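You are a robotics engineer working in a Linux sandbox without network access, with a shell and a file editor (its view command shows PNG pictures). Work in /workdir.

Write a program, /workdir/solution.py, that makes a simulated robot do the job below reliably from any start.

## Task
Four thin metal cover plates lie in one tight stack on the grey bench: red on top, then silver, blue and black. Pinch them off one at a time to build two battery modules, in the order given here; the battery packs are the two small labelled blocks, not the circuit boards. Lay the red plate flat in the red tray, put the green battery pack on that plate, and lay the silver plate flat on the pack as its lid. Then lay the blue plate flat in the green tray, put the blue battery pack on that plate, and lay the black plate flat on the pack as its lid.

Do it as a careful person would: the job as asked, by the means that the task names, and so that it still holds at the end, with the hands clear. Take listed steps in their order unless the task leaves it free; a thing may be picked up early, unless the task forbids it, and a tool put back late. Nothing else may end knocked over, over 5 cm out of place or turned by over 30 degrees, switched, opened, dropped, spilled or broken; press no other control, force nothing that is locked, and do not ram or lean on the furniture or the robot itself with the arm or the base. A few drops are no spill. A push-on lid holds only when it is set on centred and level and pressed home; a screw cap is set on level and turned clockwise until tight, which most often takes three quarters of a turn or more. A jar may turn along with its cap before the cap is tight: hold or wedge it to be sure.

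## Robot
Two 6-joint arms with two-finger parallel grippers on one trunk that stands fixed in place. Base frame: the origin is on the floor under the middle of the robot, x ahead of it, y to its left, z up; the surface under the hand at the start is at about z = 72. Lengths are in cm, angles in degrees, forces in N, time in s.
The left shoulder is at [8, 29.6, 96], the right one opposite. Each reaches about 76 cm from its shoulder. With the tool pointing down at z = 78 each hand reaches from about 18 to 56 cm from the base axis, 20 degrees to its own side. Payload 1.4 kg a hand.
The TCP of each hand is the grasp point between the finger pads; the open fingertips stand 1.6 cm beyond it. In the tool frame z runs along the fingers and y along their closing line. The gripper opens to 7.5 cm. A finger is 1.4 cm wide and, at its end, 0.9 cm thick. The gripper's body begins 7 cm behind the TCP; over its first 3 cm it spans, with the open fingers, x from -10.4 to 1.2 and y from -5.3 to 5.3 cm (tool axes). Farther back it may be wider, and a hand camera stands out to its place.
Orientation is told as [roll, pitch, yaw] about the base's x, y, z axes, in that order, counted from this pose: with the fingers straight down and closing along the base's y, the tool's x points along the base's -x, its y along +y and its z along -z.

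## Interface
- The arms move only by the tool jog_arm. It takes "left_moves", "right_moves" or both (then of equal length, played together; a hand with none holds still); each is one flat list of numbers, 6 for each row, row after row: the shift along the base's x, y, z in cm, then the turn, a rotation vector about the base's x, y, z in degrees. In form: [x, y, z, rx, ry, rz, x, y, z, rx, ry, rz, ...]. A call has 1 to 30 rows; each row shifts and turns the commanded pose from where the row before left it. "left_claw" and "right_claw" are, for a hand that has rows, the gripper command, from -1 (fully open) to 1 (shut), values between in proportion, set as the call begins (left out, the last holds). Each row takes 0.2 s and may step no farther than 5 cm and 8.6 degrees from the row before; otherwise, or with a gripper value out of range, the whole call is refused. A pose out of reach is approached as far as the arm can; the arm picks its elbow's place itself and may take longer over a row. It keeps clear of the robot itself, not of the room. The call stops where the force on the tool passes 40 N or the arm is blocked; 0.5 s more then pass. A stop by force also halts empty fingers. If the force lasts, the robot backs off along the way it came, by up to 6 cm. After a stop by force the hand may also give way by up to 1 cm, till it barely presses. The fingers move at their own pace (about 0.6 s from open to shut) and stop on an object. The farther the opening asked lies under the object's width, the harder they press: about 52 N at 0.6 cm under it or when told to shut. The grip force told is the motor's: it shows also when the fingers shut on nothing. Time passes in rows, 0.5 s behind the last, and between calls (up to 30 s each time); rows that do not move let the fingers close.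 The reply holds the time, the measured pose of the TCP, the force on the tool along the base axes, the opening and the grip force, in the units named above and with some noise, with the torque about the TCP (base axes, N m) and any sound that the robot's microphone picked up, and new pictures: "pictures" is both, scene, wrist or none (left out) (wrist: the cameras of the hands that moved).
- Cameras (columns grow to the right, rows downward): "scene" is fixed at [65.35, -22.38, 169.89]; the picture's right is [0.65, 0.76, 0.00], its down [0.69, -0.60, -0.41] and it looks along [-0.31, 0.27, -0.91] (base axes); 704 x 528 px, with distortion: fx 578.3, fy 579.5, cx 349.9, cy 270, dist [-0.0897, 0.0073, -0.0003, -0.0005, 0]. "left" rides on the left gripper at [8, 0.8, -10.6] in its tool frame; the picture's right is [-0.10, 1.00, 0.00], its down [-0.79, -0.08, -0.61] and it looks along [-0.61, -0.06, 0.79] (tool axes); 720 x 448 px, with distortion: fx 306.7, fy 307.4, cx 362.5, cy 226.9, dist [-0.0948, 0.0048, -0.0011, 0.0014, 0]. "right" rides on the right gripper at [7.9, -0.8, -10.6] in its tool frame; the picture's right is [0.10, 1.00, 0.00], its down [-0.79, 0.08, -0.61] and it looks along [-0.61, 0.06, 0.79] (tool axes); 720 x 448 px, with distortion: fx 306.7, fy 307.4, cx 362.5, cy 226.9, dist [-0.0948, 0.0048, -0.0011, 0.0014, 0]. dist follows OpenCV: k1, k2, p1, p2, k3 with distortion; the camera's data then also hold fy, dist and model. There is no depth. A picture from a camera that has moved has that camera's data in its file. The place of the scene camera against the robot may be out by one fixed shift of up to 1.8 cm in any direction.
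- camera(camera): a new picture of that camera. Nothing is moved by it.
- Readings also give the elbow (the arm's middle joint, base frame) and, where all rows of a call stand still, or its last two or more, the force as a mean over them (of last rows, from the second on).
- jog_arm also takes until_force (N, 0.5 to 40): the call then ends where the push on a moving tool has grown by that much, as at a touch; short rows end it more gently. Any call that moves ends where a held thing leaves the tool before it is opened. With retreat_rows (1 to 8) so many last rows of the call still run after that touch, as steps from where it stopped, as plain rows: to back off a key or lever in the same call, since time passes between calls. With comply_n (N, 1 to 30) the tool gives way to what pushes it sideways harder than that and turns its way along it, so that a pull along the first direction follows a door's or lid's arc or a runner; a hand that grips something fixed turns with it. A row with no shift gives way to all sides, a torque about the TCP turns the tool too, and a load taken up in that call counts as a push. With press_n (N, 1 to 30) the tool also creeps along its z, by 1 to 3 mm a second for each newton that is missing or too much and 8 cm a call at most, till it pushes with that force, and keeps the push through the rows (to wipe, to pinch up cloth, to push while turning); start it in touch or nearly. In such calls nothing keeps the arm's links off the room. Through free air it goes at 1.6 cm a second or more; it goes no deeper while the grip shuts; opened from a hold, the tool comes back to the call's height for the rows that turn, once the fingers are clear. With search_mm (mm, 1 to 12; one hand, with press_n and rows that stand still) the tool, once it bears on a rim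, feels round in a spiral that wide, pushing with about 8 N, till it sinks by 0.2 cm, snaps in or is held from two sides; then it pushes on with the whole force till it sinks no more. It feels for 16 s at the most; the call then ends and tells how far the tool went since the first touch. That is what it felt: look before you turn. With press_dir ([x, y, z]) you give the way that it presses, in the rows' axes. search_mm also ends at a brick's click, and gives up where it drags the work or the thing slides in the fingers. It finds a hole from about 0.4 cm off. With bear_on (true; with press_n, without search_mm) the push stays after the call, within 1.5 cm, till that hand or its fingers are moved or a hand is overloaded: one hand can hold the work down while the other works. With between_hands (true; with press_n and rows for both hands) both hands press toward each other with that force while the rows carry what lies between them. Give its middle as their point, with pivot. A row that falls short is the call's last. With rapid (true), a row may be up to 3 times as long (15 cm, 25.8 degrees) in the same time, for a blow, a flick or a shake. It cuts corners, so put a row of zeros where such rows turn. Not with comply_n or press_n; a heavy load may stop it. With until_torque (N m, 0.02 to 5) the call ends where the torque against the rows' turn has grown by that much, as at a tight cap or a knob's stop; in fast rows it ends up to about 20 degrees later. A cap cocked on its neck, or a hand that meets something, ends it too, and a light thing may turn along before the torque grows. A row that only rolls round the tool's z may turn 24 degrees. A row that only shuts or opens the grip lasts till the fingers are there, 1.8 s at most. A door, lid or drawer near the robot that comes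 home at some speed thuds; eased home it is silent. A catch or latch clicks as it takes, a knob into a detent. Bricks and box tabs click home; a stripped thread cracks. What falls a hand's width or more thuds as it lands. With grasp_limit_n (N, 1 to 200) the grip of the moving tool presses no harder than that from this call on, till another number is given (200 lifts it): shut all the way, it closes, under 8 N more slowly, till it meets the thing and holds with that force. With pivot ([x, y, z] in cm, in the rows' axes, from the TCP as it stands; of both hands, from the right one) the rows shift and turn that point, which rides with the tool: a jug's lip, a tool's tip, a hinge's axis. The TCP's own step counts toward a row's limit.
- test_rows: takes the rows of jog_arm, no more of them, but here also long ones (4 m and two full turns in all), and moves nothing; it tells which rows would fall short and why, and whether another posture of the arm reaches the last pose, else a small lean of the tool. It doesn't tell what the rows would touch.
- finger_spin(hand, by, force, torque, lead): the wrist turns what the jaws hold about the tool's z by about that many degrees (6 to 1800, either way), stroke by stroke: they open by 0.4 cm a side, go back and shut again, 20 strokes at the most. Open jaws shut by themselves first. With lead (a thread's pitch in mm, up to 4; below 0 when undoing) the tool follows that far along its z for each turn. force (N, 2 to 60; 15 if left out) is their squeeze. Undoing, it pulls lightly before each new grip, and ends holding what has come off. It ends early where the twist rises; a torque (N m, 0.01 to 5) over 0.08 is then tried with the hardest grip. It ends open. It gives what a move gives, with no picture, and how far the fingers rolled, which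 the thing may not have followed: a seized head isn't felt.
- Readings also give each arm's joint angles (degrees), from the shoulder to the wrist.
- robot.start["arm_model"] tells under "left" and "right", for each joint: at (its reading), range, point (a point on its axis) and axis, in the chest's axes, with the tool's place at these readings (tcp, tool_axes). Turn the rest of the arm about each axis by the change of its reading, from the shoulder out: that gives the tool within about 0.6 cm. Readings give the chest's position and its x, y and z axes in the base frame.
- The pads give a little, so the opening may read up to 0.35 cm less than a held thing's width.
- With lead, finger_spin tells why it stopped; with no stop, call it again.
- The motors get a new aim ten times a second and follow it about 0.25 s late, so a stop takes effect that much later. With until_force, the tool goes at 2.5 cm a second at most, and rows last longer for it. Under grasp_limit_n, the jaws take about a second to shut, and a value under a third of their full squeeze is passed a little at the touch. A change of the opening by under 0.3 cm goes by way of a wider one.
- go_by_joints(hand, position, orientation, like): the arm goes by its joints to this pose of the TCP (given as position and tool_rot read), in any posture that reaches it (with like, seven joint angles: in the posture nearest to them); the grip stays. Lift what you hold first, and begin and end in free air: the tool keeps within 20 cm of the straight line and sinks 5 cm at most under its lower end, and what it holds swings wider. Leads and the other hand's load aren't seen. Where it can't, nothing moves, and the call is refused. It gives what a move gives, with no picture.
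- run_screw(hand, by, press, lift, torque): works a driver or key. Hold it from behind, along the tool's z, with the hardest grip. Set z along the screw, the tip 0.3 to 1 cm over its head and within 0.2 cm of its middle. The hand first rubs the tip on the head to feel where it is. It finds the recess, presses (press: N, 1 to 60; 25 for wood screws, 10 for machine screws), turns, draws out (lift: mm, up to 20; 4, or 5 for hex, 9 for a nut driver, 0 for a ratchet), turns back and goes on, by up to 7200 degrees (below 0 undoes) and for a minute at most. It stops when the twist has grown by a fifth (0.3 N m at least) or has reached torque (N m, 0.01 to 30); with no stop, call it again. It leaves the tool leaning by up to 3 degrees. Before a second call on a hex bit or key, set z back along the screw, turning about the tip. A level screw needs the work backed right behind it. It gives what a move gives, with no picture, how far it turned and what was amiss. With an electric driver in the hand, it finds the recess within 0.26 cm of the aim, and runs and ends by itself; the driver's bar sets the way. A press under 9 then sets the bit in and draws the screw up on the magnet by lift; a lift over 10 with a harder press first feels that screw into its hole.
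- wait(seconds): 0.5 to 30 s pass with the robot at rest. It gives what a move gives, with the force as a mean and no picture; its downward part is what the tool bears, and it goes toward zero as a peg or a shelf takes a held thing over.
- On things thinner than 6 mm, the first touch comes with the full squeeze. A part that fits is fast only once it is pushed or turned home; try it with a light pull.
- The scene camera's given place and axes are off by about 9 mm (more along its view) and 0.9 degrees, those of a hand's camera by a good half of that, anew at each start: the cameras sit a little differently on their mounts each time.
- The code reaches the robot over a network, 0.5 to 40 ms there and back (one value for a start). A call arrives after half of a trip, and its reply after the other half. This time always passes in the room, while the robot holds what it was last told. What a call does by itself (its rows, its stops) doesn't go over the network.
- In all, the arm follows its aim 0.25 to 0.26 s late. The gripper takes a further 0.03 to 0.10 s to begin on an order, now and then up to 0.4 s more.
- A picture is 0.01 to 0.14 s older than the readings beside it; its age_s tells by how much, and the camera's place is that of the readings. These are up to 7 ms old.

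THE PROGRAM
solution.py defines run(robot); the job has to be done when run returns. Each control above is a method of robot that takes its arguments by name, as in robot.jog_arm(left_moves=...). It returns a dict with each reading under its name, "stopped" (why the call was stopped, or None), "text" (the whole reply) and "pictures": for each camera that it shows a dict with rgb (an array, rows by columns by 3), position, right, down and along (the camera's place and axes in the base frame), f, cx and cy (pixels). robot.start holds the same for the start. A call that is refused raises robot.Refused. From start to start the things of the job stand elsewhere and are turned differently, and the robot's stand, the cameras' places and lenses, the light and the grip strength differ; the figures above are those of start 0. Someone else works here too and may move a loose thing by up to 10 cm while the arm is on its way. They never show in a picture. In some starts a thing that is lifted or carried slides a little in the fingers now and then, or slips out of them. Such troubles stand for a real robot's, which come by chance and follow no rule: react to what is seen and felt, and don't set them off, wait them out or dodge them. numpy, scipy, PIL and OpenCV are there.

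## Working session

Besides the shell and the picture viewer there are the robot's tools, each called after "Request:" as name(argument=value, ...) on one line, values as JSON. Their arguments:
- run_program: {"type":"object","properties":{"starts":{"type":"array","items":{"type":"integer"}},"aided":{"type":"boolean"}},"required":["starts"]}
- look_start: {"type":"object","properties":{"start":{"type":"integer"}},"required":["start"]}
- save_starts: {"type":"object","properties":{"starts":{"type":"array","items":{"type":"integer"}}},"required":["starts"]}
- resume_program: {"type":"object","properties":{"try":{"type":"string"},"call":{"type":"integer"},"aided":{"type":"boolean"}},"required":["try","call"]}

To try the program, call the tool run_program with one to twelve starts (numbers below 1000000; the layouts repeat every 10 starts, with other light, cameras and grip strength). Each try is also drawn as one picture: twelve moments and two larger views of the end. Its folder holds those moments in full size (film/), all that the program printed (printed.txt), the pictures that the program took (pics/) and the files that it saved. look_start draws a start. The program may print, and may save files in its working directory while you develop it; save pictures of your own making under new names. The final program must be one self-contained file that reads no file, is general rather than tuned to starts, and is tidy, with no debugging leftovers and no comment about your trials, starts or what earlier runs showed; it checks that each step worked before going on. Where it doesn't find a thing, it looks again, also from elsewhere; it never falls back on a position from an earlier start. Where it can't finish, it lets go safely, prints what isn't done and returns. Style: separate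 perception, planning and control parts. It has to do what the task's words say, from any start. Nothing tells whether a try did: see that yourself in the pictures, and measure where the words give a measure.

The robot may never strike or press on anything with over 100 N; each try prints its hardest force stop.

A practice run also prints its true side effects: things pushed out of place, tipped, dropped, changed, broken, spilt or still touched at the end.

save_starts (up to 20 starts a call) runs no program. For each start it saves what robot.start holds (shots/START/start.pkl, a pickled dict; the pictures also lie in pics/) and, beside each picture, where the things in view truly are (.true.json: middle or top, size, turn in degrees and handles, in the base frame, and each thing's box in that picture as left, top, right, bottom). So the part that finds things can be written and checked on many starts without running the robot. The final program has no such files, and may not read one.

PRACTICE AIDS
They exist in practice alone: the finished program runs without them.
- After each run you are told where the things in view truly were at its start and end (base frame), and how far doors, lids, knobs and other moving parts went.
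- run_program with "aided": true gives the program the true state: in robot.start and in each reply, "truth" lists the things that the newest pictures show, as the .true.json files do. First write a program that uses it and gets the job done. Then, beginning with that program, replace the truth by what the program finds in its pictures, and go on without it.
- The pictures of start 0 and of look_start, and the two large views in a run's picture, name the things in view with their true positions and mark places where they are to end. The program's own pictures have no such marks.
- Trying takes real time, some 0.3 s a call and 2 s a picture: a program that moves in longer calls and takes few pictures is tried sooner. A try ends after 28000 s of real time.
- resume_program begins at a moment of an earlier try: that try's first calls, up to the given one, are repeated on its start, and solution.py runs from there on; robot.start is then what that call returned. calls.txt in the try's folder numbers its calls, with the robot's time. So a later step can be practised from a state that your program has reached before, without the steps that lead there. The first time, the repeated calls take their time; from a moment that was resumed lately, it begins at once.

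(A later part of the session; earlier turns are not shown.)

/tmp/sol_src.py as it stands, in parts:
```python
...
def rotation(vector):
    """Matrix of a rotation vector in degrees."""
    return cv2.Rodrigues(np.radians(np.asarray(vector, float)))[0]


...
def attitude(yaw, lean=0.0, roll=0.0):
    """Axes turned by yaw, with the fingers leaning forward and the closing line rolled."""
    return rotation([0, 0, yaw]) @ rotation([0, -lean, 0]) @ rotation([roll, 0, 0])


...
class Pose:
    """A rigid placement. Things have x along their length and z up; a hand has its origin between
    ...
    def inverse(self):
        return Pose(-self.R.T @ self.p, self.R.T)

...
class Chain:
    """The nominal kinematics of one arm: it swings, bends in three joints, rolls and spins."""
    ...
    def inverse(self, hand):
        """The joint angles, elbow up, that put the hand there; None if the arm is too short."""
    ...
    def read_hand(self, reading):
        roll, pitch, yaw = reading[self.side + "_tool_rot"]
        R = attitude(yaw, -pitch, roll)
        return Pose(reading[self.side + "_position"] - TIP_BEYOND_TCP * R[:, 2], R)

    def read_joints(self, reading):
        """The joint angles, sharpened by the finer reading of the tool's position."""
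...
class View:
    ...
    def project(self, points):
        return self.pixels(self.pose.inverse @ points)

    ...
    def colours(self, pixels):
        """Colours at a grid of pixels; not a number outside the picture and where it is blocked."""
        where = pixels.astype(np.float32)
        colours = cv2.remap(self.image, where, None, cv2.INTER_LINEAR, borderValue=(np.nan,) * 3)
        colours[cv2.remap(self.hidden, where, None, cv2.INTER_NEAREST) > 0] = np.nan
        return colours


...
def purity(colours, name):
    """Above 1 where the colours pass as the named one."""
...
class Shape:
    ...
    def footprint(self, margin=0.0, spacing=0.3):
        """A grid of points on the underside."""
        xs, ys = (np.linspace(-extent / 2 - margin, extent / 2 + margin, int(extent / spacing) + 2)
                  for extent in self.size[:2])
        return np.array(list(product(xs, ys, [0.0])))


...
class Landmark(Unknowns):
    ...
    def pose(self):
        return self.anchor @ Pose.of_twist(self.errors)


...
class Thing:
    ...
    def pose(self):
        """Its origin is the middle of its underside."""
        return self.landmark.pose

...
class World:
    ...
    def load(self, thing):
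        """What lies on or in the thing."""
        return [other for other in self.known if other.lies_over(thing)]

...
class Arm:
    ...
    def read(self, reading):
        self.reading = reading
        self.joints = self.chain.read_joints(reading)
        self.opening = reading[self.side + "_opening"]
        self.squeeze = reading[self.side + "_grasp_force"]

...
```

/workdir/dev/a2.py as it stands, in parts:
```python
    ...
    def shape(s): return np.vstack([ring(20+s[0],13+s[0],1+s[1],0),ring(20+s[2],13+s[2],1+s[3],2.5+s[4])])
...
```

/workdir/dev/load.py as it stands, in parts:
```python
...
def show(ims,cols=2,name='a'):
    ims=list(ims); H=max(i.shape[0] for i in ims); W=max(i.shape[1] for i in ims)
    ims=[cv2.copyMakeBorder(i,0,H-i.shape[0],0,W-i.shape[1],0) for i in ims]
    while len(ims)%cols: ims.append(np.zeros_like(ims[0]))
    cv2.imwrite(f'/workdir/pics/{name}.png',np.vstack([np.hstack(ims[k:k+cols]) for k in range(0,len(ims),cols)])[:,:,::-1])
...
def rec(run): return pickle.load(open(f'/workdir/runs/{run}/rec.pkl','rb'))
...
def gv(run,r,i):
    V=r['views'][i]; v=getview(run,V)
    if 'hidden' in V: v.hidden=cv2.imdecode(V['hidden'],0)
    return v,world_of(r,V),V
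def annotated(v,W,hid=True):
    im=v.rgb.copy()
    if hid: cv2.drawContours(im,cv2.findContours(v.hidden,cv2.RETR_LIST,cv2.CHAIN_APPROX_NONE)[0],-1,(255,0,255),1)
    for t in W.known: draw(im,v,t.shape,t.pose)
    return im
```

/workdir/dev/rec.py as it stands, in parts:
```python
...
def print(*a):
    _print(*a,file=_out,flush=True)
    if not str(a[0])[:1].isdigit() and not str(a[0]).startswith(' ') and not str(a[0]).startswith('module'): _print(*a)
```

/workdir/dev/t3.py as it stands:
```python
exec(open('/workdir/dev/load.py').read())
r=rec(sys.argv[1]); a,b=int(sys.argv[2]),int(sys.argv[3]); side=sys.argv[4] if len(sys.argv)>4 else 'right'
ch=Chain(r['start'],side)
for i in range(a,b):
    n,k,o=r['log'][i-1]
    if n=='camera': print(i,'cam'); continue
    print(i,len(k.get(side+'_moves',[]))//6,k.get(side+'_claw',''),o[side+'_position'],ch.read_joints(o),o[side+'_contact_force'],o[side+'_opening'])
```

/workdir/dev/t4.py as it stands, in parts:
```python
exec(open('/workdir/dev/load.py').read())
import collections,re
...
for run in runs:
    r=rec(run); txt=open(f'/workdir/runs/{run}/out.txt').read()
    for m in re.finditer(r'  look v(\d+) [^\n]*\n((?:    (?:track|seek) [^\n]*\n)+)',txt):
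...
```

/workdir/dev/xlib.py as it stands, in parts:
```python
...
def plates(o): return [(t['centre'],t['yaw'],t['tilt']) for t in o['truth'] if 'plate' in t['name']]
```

View /workdir/pics/a.png

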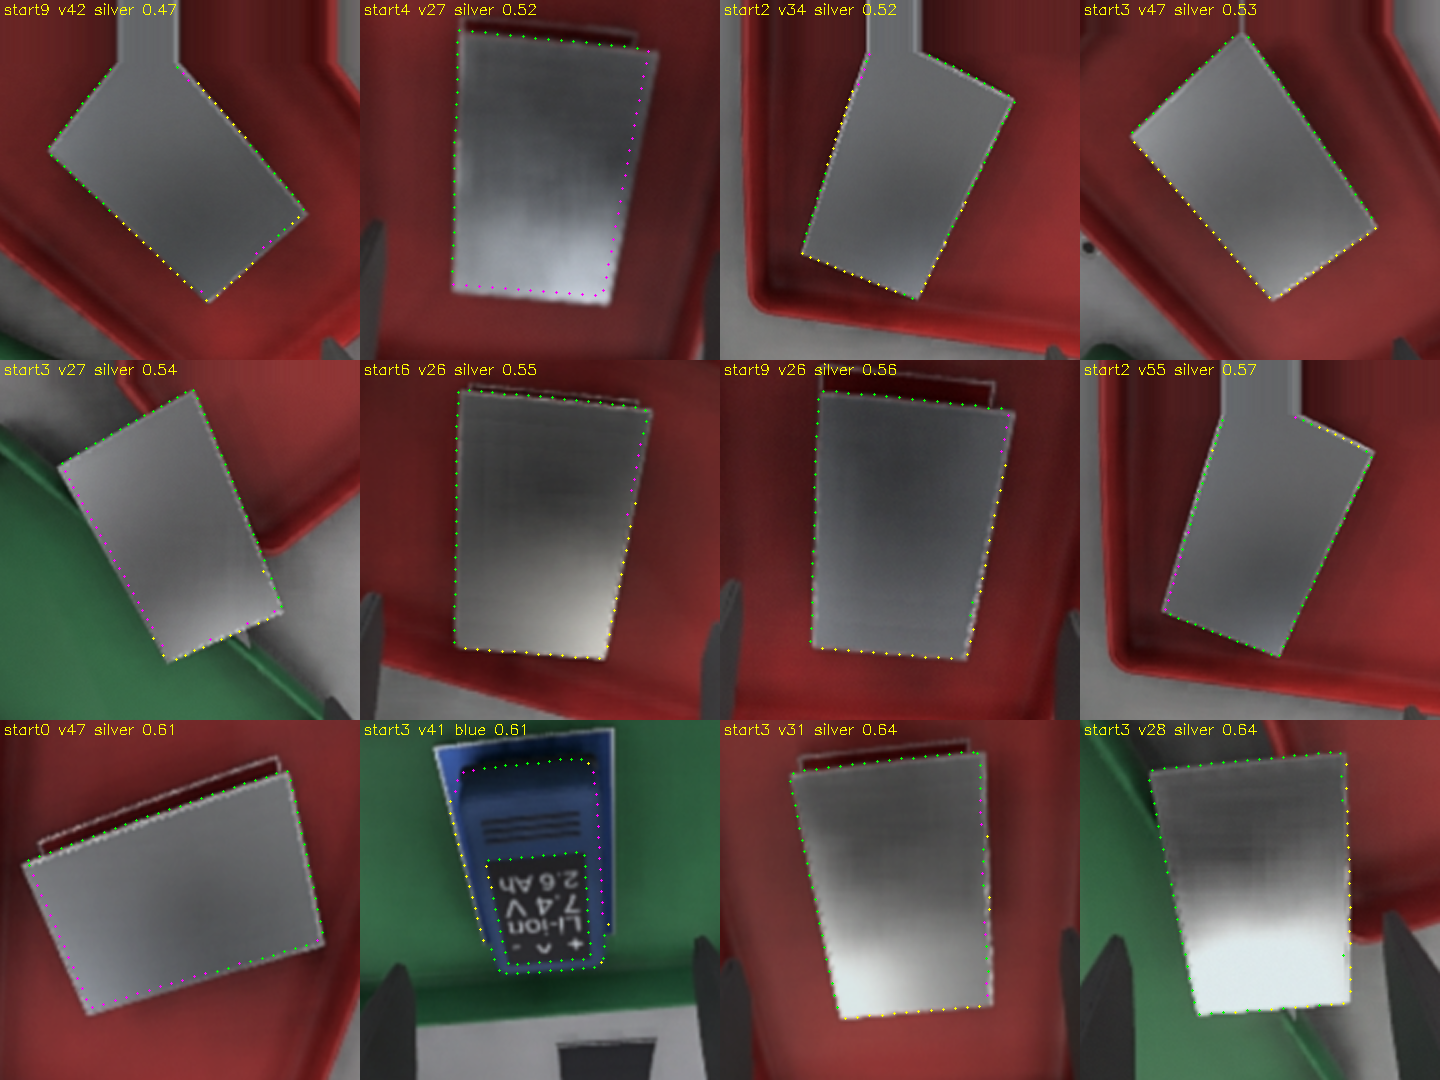

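```bash
cd /workdir; grep -B3 "track the black plate False" runs/015_start2/out.txt | grep look | head -3; cat > dev/t5.py <<'E'
exec(open('/workdir/dev/load.py').read())
import re
ims=[]
for s in (0,2,3,4,9):
    run=f'015_start{s}'; r=rec(run); txt=open(f'/workdir/runs/{run}/out.txt').read()
    for m in list(re.finditer(r'pinch True[^\n]*\n  look v(\d+)',txt)):
        i=int(m[1]); v,W,V=gv(run,r,i); order=['the red plate','the silver plate','the blue plate','the black plate']
        if V['held']==order[3]: continue
        p=W.plates[order[order.index(V['held'])+1].split()[1]]
        pix=v.project(p.pose@p.shape.footprint(-0.4)); col=v.colours(pix[None])[0]; ok=np.isfinite(col[:,0])
        print(s,i,p.colour,ok.sum(),np.median(col[ok],axis=0),'%.2f'%np.mean(purity(col[ok],p.colour)>1))
        im=annotated(v,W)[40:220,270:450].copy(); im=cv2.resize(im,(240,240)); cv2.putText(im,f'{s} {i} {p.colour}',(3,14),0,.5,(255,255,0),1); ims.append(im)
show(ims,6)
E
python3 dev/t5.py
```

```text
  look v48 right n272 t493 cpu 0.4
  look v49 right n274 t497 cpu 0.5
  look v50 right n277 t504 cpu 0.1
0 14 silver 36 [0.57 0.53 0.55] 1.00
0 24 blue 54 [0.17 0.16 0.18] 0.00
0 29 blue 54 [0.22 0.34 0.61] 1.00
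0 35 black 36 [0.13 0.15 0.19] 1.00
2 14 silver 38 [0.57 0.51 0.54] 1.00
2 24 blue 54 [0.17 0.15 0.17] 0.00
2 29 blue 59 [0.23 0.36 0.64] 0.90
2 38 black 54 [0.13 0.14 0.18] 0.98
3 14 silver 36 [0.6  0.55 0.56] 1.00
3 24 blue 36 [0.23 0.35 0.65] 1.00
3 35 black 18 [0.14 0.15 0.19] 1.00
4 14 silver 36 [0.47 0.4  0.41] 1.00
4 24 blue 36 [0.18 0.28 0.53] 1.00
4 31 black 36 [0.11 0.13 0.18] 1.00
9 14 silver 54 [0.48 0.4  0.42] 1.00
9 24 blue 36 [0.16 0.27 0.53] 1.00
9 30 black 54 [0.08 0.1  0.15] 0.69
```

View /workdir/pics/a.png

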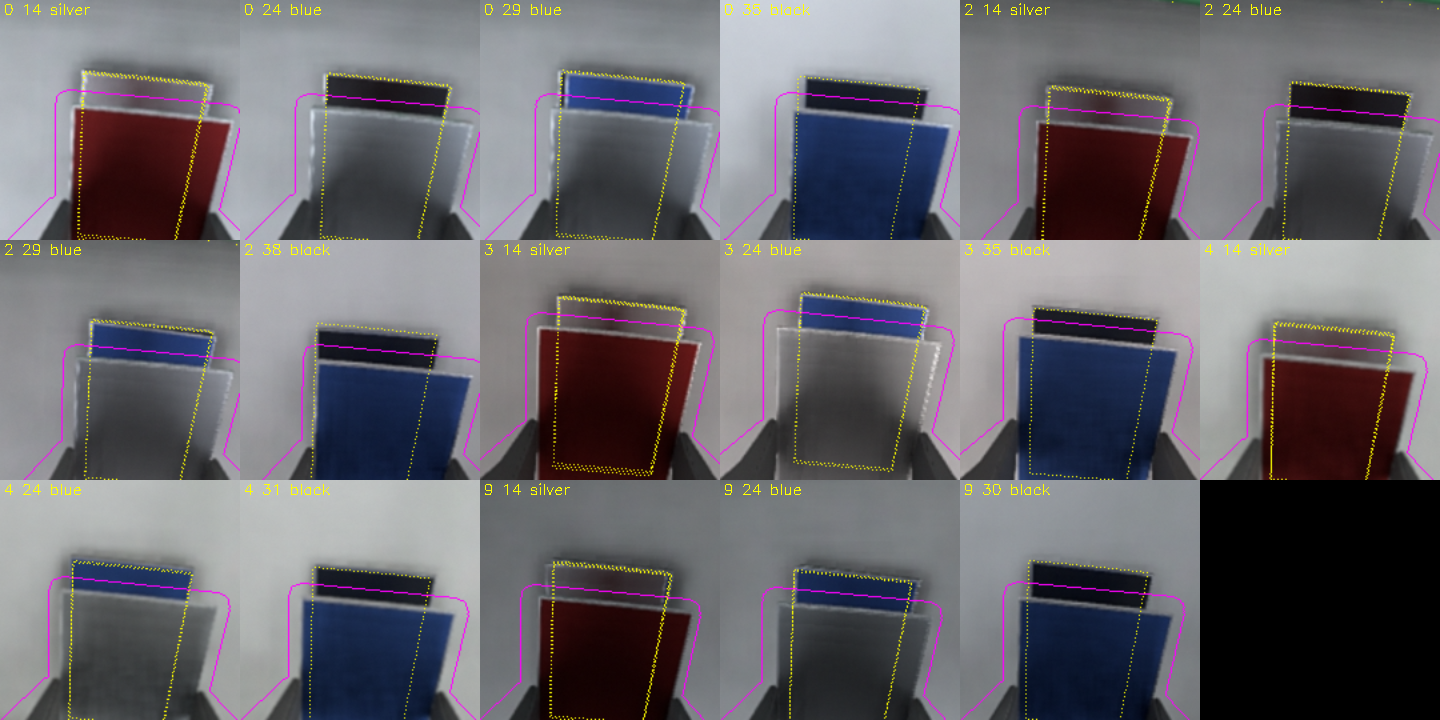

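```bash
cd /workdir; for s in 0 2 3 4 9; do echo == $s; grep -E "TAKE the .* plate|felt|pinch|stay" runs/015_start$s/out.txt | cut -c1-110 | awk '/TAKE/{printf "\n%s ",$3;next}{printf "%s ",$0}' | sed 's/  */ /g'; echo; done; python3 dev/t3.py 015_start2 92 117
```

```text
== 0

red felt -0.13 [-0. 0. -0.13 -0.1 0. -0. ] pinch True n50 t104 [ 0.17 -0.03 -0.15 0.02 0.12 -0.07] 4.91 15.8 
silver felt -0.22 [-0. 0. -0.22 -0.18 0. -0. ] pinch True n107 t194 [ 0. -0. -0.16 0.15 -0.06 0.04] 4.93 19.8 the blue plate did not stay behind 
silver felt -0.18 [-0. 0. -0.18 0.41 0. 0. ] pinch True n140 t239 [-0.02 -0.03 -0.15 0.08 -0.14 -0.03] 4.93 15.3 
blue felt -0.20 [ 0. -0. -0.2 0.35 0. -0. ] pinch True n176 t296 [ 0.02 -0.03 -0.14 -0.01 -0.05 0.06] 4.93 15.2 
black felt -0.27 [ 0. 0. -0.27 0.66 -0. -0. ] pinch True n233 t395 [ 0.14 -0.06 -0.08 -0.13 0.14 0.01] 4.94 15.3 
== 2

red felt -0.19 [-0. 0. -0.19 -0.59 -0. -0. ] pinch True n55 t118 [ 0.04 -0.02 -0.13 -0. -0.05 0.01] 4.93 11.8 
silver felt -0.30 [-0. 0. -0.3 -0.11 -0. -0. ] pinch True n114 t213 [ 0.03 -0.01 -0.09 0.12 -0.12 -0. ] 4.96 13.4 the blue plate did not stay behind 
silver felt -0.25 [-0. 0. -0.25 -0.13 -0. 0. ] pinch True n148 t257 [ 0.01 0.03 -0.08 0.07 0.02 0.09] 4.93 12.2 
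blue felt -0.37 [ 0. 0. -0.37 0.16 -0. 0. ] pinch True n188 t345 [-0. 0.15 -0.11 -0.03 0.12 0.17] 4.92 12.2 
black felt -0.41 [ 0. 0. -0.41 -0.49 -0. -0. ] pinch True n264 t481 [ 0.01 0.13 -0.09 0.44 0.01 0.1 ] 4.93 12.5 
black felt -0.42 [ 0. 0. -0.42 -0.35 -0. -0. ] pinch True n292 t526 [-0.03 -0.11 -0.14 0.23 -0.06 -0.06] 4.94 12.5 
== 3

red felt 0.10 [0. 0. 0.1 0.08 0. 0. ] pinch True n52 t113 [ 0.04 -0.01 -0.11 0.25 0.01 0.13] 4.91 14.8 
silver felt 0.05 [ 0. 0. 0.05 -0.07 0. -0. ] pinch True n110 t206 [ 0.01 -0.09 -0.15 0.25 -0.02 0.11] 4.94 14.8 
silver 
blue felt 0.01 [-0. 0. 0.01 0.1 -0. -0. ] pinch True n168 t319 [-0.21 0.03 -0.13 -0.02 0.14 -0.23] 4.92 14.9 
black felt -0.08 [ 0. 0. -0.08 -0.23 -0. 0. ] pinch True n224 t424 [ 0.04 -0.12 -0.09 -0.35 0.02 -0.35] 4.93 14.6 
== 4

red felt -0.04 [ 0. 0. -0.04 0.13 -0. -0. ] pinch True n47 t100 [-0.04 -0. -0.07 -0.26 -0.01 -0.11] 4.93 16.0 
silver felt -0.12 [-0. -0. -0.12 0.17 -0. -0. ] pinch True n101 t190 [ 0.02 0.06 -0.05 -0.09 -0. 0.15] 4.91 16.5 
blue felt -0.15 [ 0. -0. -0.15 0.71 0. -0. ] pinch True n141 t257 [-0.16 0.09 -0.11 0.02 0.03 0.02] 4.91 16.6 
black felt -0.14 [ 0. 0. -0.14 -0.06 -0. -0. ] pinch True n199 t357 [-0.08 -0.08 -0.09 -0.16 0.07 -0.19] 4.91 16.1 
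== 9

red felt -0.15 [-0. 0. -0.15 -0.32 0. -0. ] pinch True n52 t105 [ 0.01 -0.22 -0.09 -0.26 0.05 -0.08] 4.9 17.3 
silver felt -0.14 [-0. 0. -0.14 0.17 0. -0. ] pinch True n113 t209 [-0.08 0.03 -0.1 0.12 0.02 0.07] 4.93 16.4 
blue felt -0.19 [ 0. 0. -0.19 -0.08 -0. 0. ] pinch True n146 t263 [ 0.05 0.08 -0.12 0.22 0.12 0.07] 4.92 16.7 
black felt -0.14 [ 0. 0. -0.14 -0.09 -0. -0. ] pinch True n202 t373 [ 0.14 0.02 -0.11 -0.09 0.01 -0.06] 4.92 16.7 
92 15  [48.99, -26.76, 79.7] [-0.68 43.72 86.38 49.   92.22 86.4 ] [-4.4, -0.6, -0.2] 7.49
93 1 -0.6533333333333333 [49.04, -26.76, 79.7] [-0.68 43.72 86.38 48.87 92.22 86.39] [-2.1, -0.5, 1.3] 6.25
94 cam
95 7  [48.78, -26.46, 76.74] [-0.25 46.69 88.57 43.99 92.29 86.61] [1.2, -0.3, 1.8] 6.25
96 cam
97 1 -0.17333333333333334 [48.71, -26.45, 76.57] [-0.2  46.71 88.96 43.61 92.39 86.99] [-0.2, -0.5, 1.6] 4.38
98 9  [49.69, -26.53, 74.16] [-0.27 51.6  85.98 41.79 92.49 86.96] [-0.9, 0.3, 1.7] 4.38
99 2  [49.62, -26.51, 74.0] [-0.2  51.79 86.   41.73 92.59 86.99] [-2.6, -0.6, 3.6] 4.38
100 2  [49.62, -26.53, 73.97] [-0.25 51.82 86.04 41.66 92.54 86.97] [-1.5, -1.0, 5.3] 4.38
101 3  [49.92, -26.51, 74.46] [-0.18 51.21 85.9  41.72 92.66 87.04] [4.1, 0.6, -2.0] 4.38
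102 5  [49.41, -26.55, 74.92] [-0.25 50.57 85.91 43.48 92.61 87.03] [2.3, 0.0, -2.4] 4.38
103 8  [48.02, -26.53, 74.19] [-0.24 48.44 92.15 38.72 92.59 87.02] [-1.6, 0.4, 1.4] 4.38
104 2  [47.97, -26.51, 74.0] [-0.21 48.58 92.39 38.3  92.58 87.03] [-0.1, -0.3, 3.8] 4.38
105 2  [47.96, -26.5, 73.96] [-0.2  48.83 92.02 38.71 92.58 87.04] [-3.7, -0.3, 6.9] 4.38
106 3  [47.99, -26.51, 74.23] [-0.21 48.35 92.19 38.79 92.58 87.04] [1.6, -0.6, -2.6] 4.41
107 5  [47.79, -26.5, 74.94] [-0.2  47.49 91.89 40.5  92.6  87.  ] [0.7, 0.2, -2.5] 4.41
108 1 -0.6533333333333333 [47.8, -26.53, 75.06] [-0.24 47.31 91.91 40.62 92.6  87.03] [0.2, -0.7, -1.7] 6.2
109 cam
110 10  [48.73, -26.6, 73.97] [-0.33 50.29 89.08 40.33 92.59 87.04] [-2.7, 0.2, 1.2] 6.2
111 10  [48.76, -26.63, 73.8] [-0.32 50.62 88.88 40.27 92.7  86.99] [1.0, 0.3, -0.5] 6.2
112 10  [48.9, -26.69, 73.95] [-0.42 50.41 88.9  40.12 92.65 86.98] [-3.7, 0.8, 1.0] 6.2
113 10  [48.8, -26.52, 73.83] [-0.18 50.48 89.07 39.97 92.69 86.91] [-5.2, 0.1, 1.3] 6.2
114 1 -0.2533333333333334 [48.82, -26.55, 73.87] [-0.25 50.43 89.07 39.96 92.63 86.92] [0.7, -0.9, 0.1] 4.96
115 3  [48.87, -26.52, 74.21] [-0.19 49.98 89.01 40.34 92.67 86.94] [2.4, 0.2, -2.9] 4.96
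116 8  [48.75, -26.58, 77.79] [-0.28 45.75 87.5  46.49 92.64 86.91] [-0.3, 0.7, -2.0] 4.96
```

```bash
cd /workdir; cat > dev/t6.py <<'E'
exec(open('/workdir/dev/load.py').read())
def trace(r,side):
    ch=Chain(r['start'],side); cmd=None; out=[]
    for i,(n,k,o) in enumerate(r['log']):
        if n=='camera': continue
        j=ch.read_joints(o)
        if n=='go_by_joints' and k['hand']==side:
            ro,pi,ya=k['orientation']; cmd=Pose(k['position'],attitude(ya,-pi,ro))
        elif side+'_moves' in k and cmd is not None:
            for row in np.reshape(k[side+'_moves'],(-1,6)): cmd=Pose(cmd.p+row[:3],rotation(row[3:])@cmd.R)
            if o['stopped']: h=ch.read_hand(o); cmd=Pose(o[side+'_position'],h.R)
            aim=ch.inverse(cmd@Pose([0,0,-1.6])); out.append((i+1,len(k[side+'_moves'])//6,aim,j,o,ch.read_hand(o)))
    return out
if __name__=='__main__':
  for run in sys.argv[1].split(','):
    T=trace(rec(run),'right'); print(run)
    for k in range(2,len(T)-1):
        if T[k][1]==2 and T[k+1][1]==3 and abs(T[k][4]['right_opening']-4.4)<.1:
            a=k
            while T[a][1]==2: a-=1
            z=T[k][5].p[2]
            print('  n%d z %.2f'%(T[k][0],z),' | '.join('e%.2f dz %.3f F%.1f'%((t[2]-t[3])[1],t[5].p[2]-z,t[4]['right_contact_force'][2]) for t in T[a:k+1]))
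E
python3 dev/t6.py 015_start0,015_start2,015_start4
```

```text
015_start0
  n36 z 72.59 e0.54 dz 0.359 F1.6 | e0.95 dz 0.040 F1.1 | e1.52 dz 0.000 F5.4
  n40 z 72.63 e0.72 dz 0.100 F2.2 | e1.29 dz 0.000 F3.8
  n44 z 72.62 e0.72 dz 0.090 F1.8 | e1.38 dz 0.000 F4.9
  n95 z 72.40 e0.56 dz 0.140 F1.9 | e1.19 dz 0.000 F3.4
  n100 z 72.40 e0.78 dz 0.190 F1.2 | e1.41 dz 0.030 F3.0 | e2.09 dz 0.000 F7.3
  n128 z 72.40 e0.89 dz 0.249 F1.4 | e1.33 dz 0.040 F3.1 | e1.97 dz 0.000 F7.1
  n132 z 72.43 e0.64 dz 0.040 F2.1 | e1.43 dz 0.000 F5.4
  n165 z 72.16 e0.62 dz 0.210 F1.6 | e1.23 dz 0.020 F3.2 | e2.10 dz 0.000 F6.1
  n169 z 72.18 e0.61 dz 0.140 F2.8 | e1.28 dz 0.000 F4.1
  n222 z 71.99 e0.77 dz 0.220 F1.8 | e1.27 dz 0.020 F4.2 | e2.05 dz 0.000 F6.6
  n226 z 72.01 e0.58 dz 0.130 F1.9 | e1.27 dz 0.000 F4.7
015_start2
  n35 z 72.58 e0.71 dz 0.370 F1.3 | e1.00 dz 0.030 F0.4 | e1.57 dz 0.000 F8.3
  n40 z 72.56 e0.68 dz 0.170 F1.2 | e1.23 dz 0.020 F4.1 | e1.72 dz 0.000 F4.6
  n44 z 72.60 e0.62 dz 0.130 F1.4 | e1.27 dz 0.000 F4.1
  n100 z 72.37 e0.79 dz 0.190 F1.7 | e1.35 dz 0.030 F3.6 | e2.08 dz 0.000 F5.3
  n105 z 72.36 e0.88 dz 0.230 F1.4 | e1.52 dz 0.040 F3.8 | e2.07 dz 0.000 F6.9
  n135 z 72.38 e0.85 dz 0.260 F1.7 | e1.32 dz 0.050 F3.6 | e1.98 dz 0.000 F3.1
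  n140 z 72.38 e0.88 dz 0.230 F1.2 | e1.49 dz 0.010 F3.1 | e1.99 dz 0.000 F4.8
  n177 z 72.50 e0.79 dz 0.350 F2.0 | e1.30 dz 0.040 F2.7 | e1.87 dz 0.000 F5.9
  n182 z 72.51 e1.02 dz 0.240 F1.3 | e1.51 dz 0.040 F2.4 | e2.12 dz 0.000 F4.8
  n236 z 72.31 e1.13 dz 0.490 F2.0 | e1.35 dz 0.070 F2.6 | e1.97 dz 0.000 F6.1
  n241 z 72.32 e1.00 dz 0.250 F2.2 | e1.54 dz 0.040 F4.0 | e2.23 dz 0.000 F5.7
  n245 z 72.36 e0.89 dz 0.030 F1.4 | e1.63 dz 0.000 F3.5
  n282 z 72.37 e0.48 dz 0.040 F2.2 | e1.23 dz 0.000 F4.7
  n286 z 72.31 e0.64 dz 0.050 F2.1 | e1.30 dz 0.000 F4.8
015_start4
  n36 z 72.77 e0.45 dz 0.090 F2.3 | e1.18 dz 0.000 F5.2
  n40 z 72.77 e0.50 dz 0.070 F1.7 | e1.27 dz 0.000 F4.3
  n91 z 72.58 e0.47 dz 0.070 F0.4 | e1.28 dz 0.000 F4.0
  n95 z 72.60 e0.64 dz 0.040 F2.9 | e1.43 dz 0.000 F1.6
  n127 z 72.32 e0.64 dz 0.220 F1.5 | e1.32 dz 0.050 F4.6 | e2.14 dz 0.000 F8.3
  n131 z 72.38 e0.92 dz 0.071 F2.0 | e1.44 dz 0.000 F4.6
  n188 z 72.18 e0.61 dz 0.070 F0.7 | e1.36 dz 0.000 F3.6
  n192 z 72.18 e0.64 dz 0.120 F1.8 | e1.32 dz 0.000 F4.9
```

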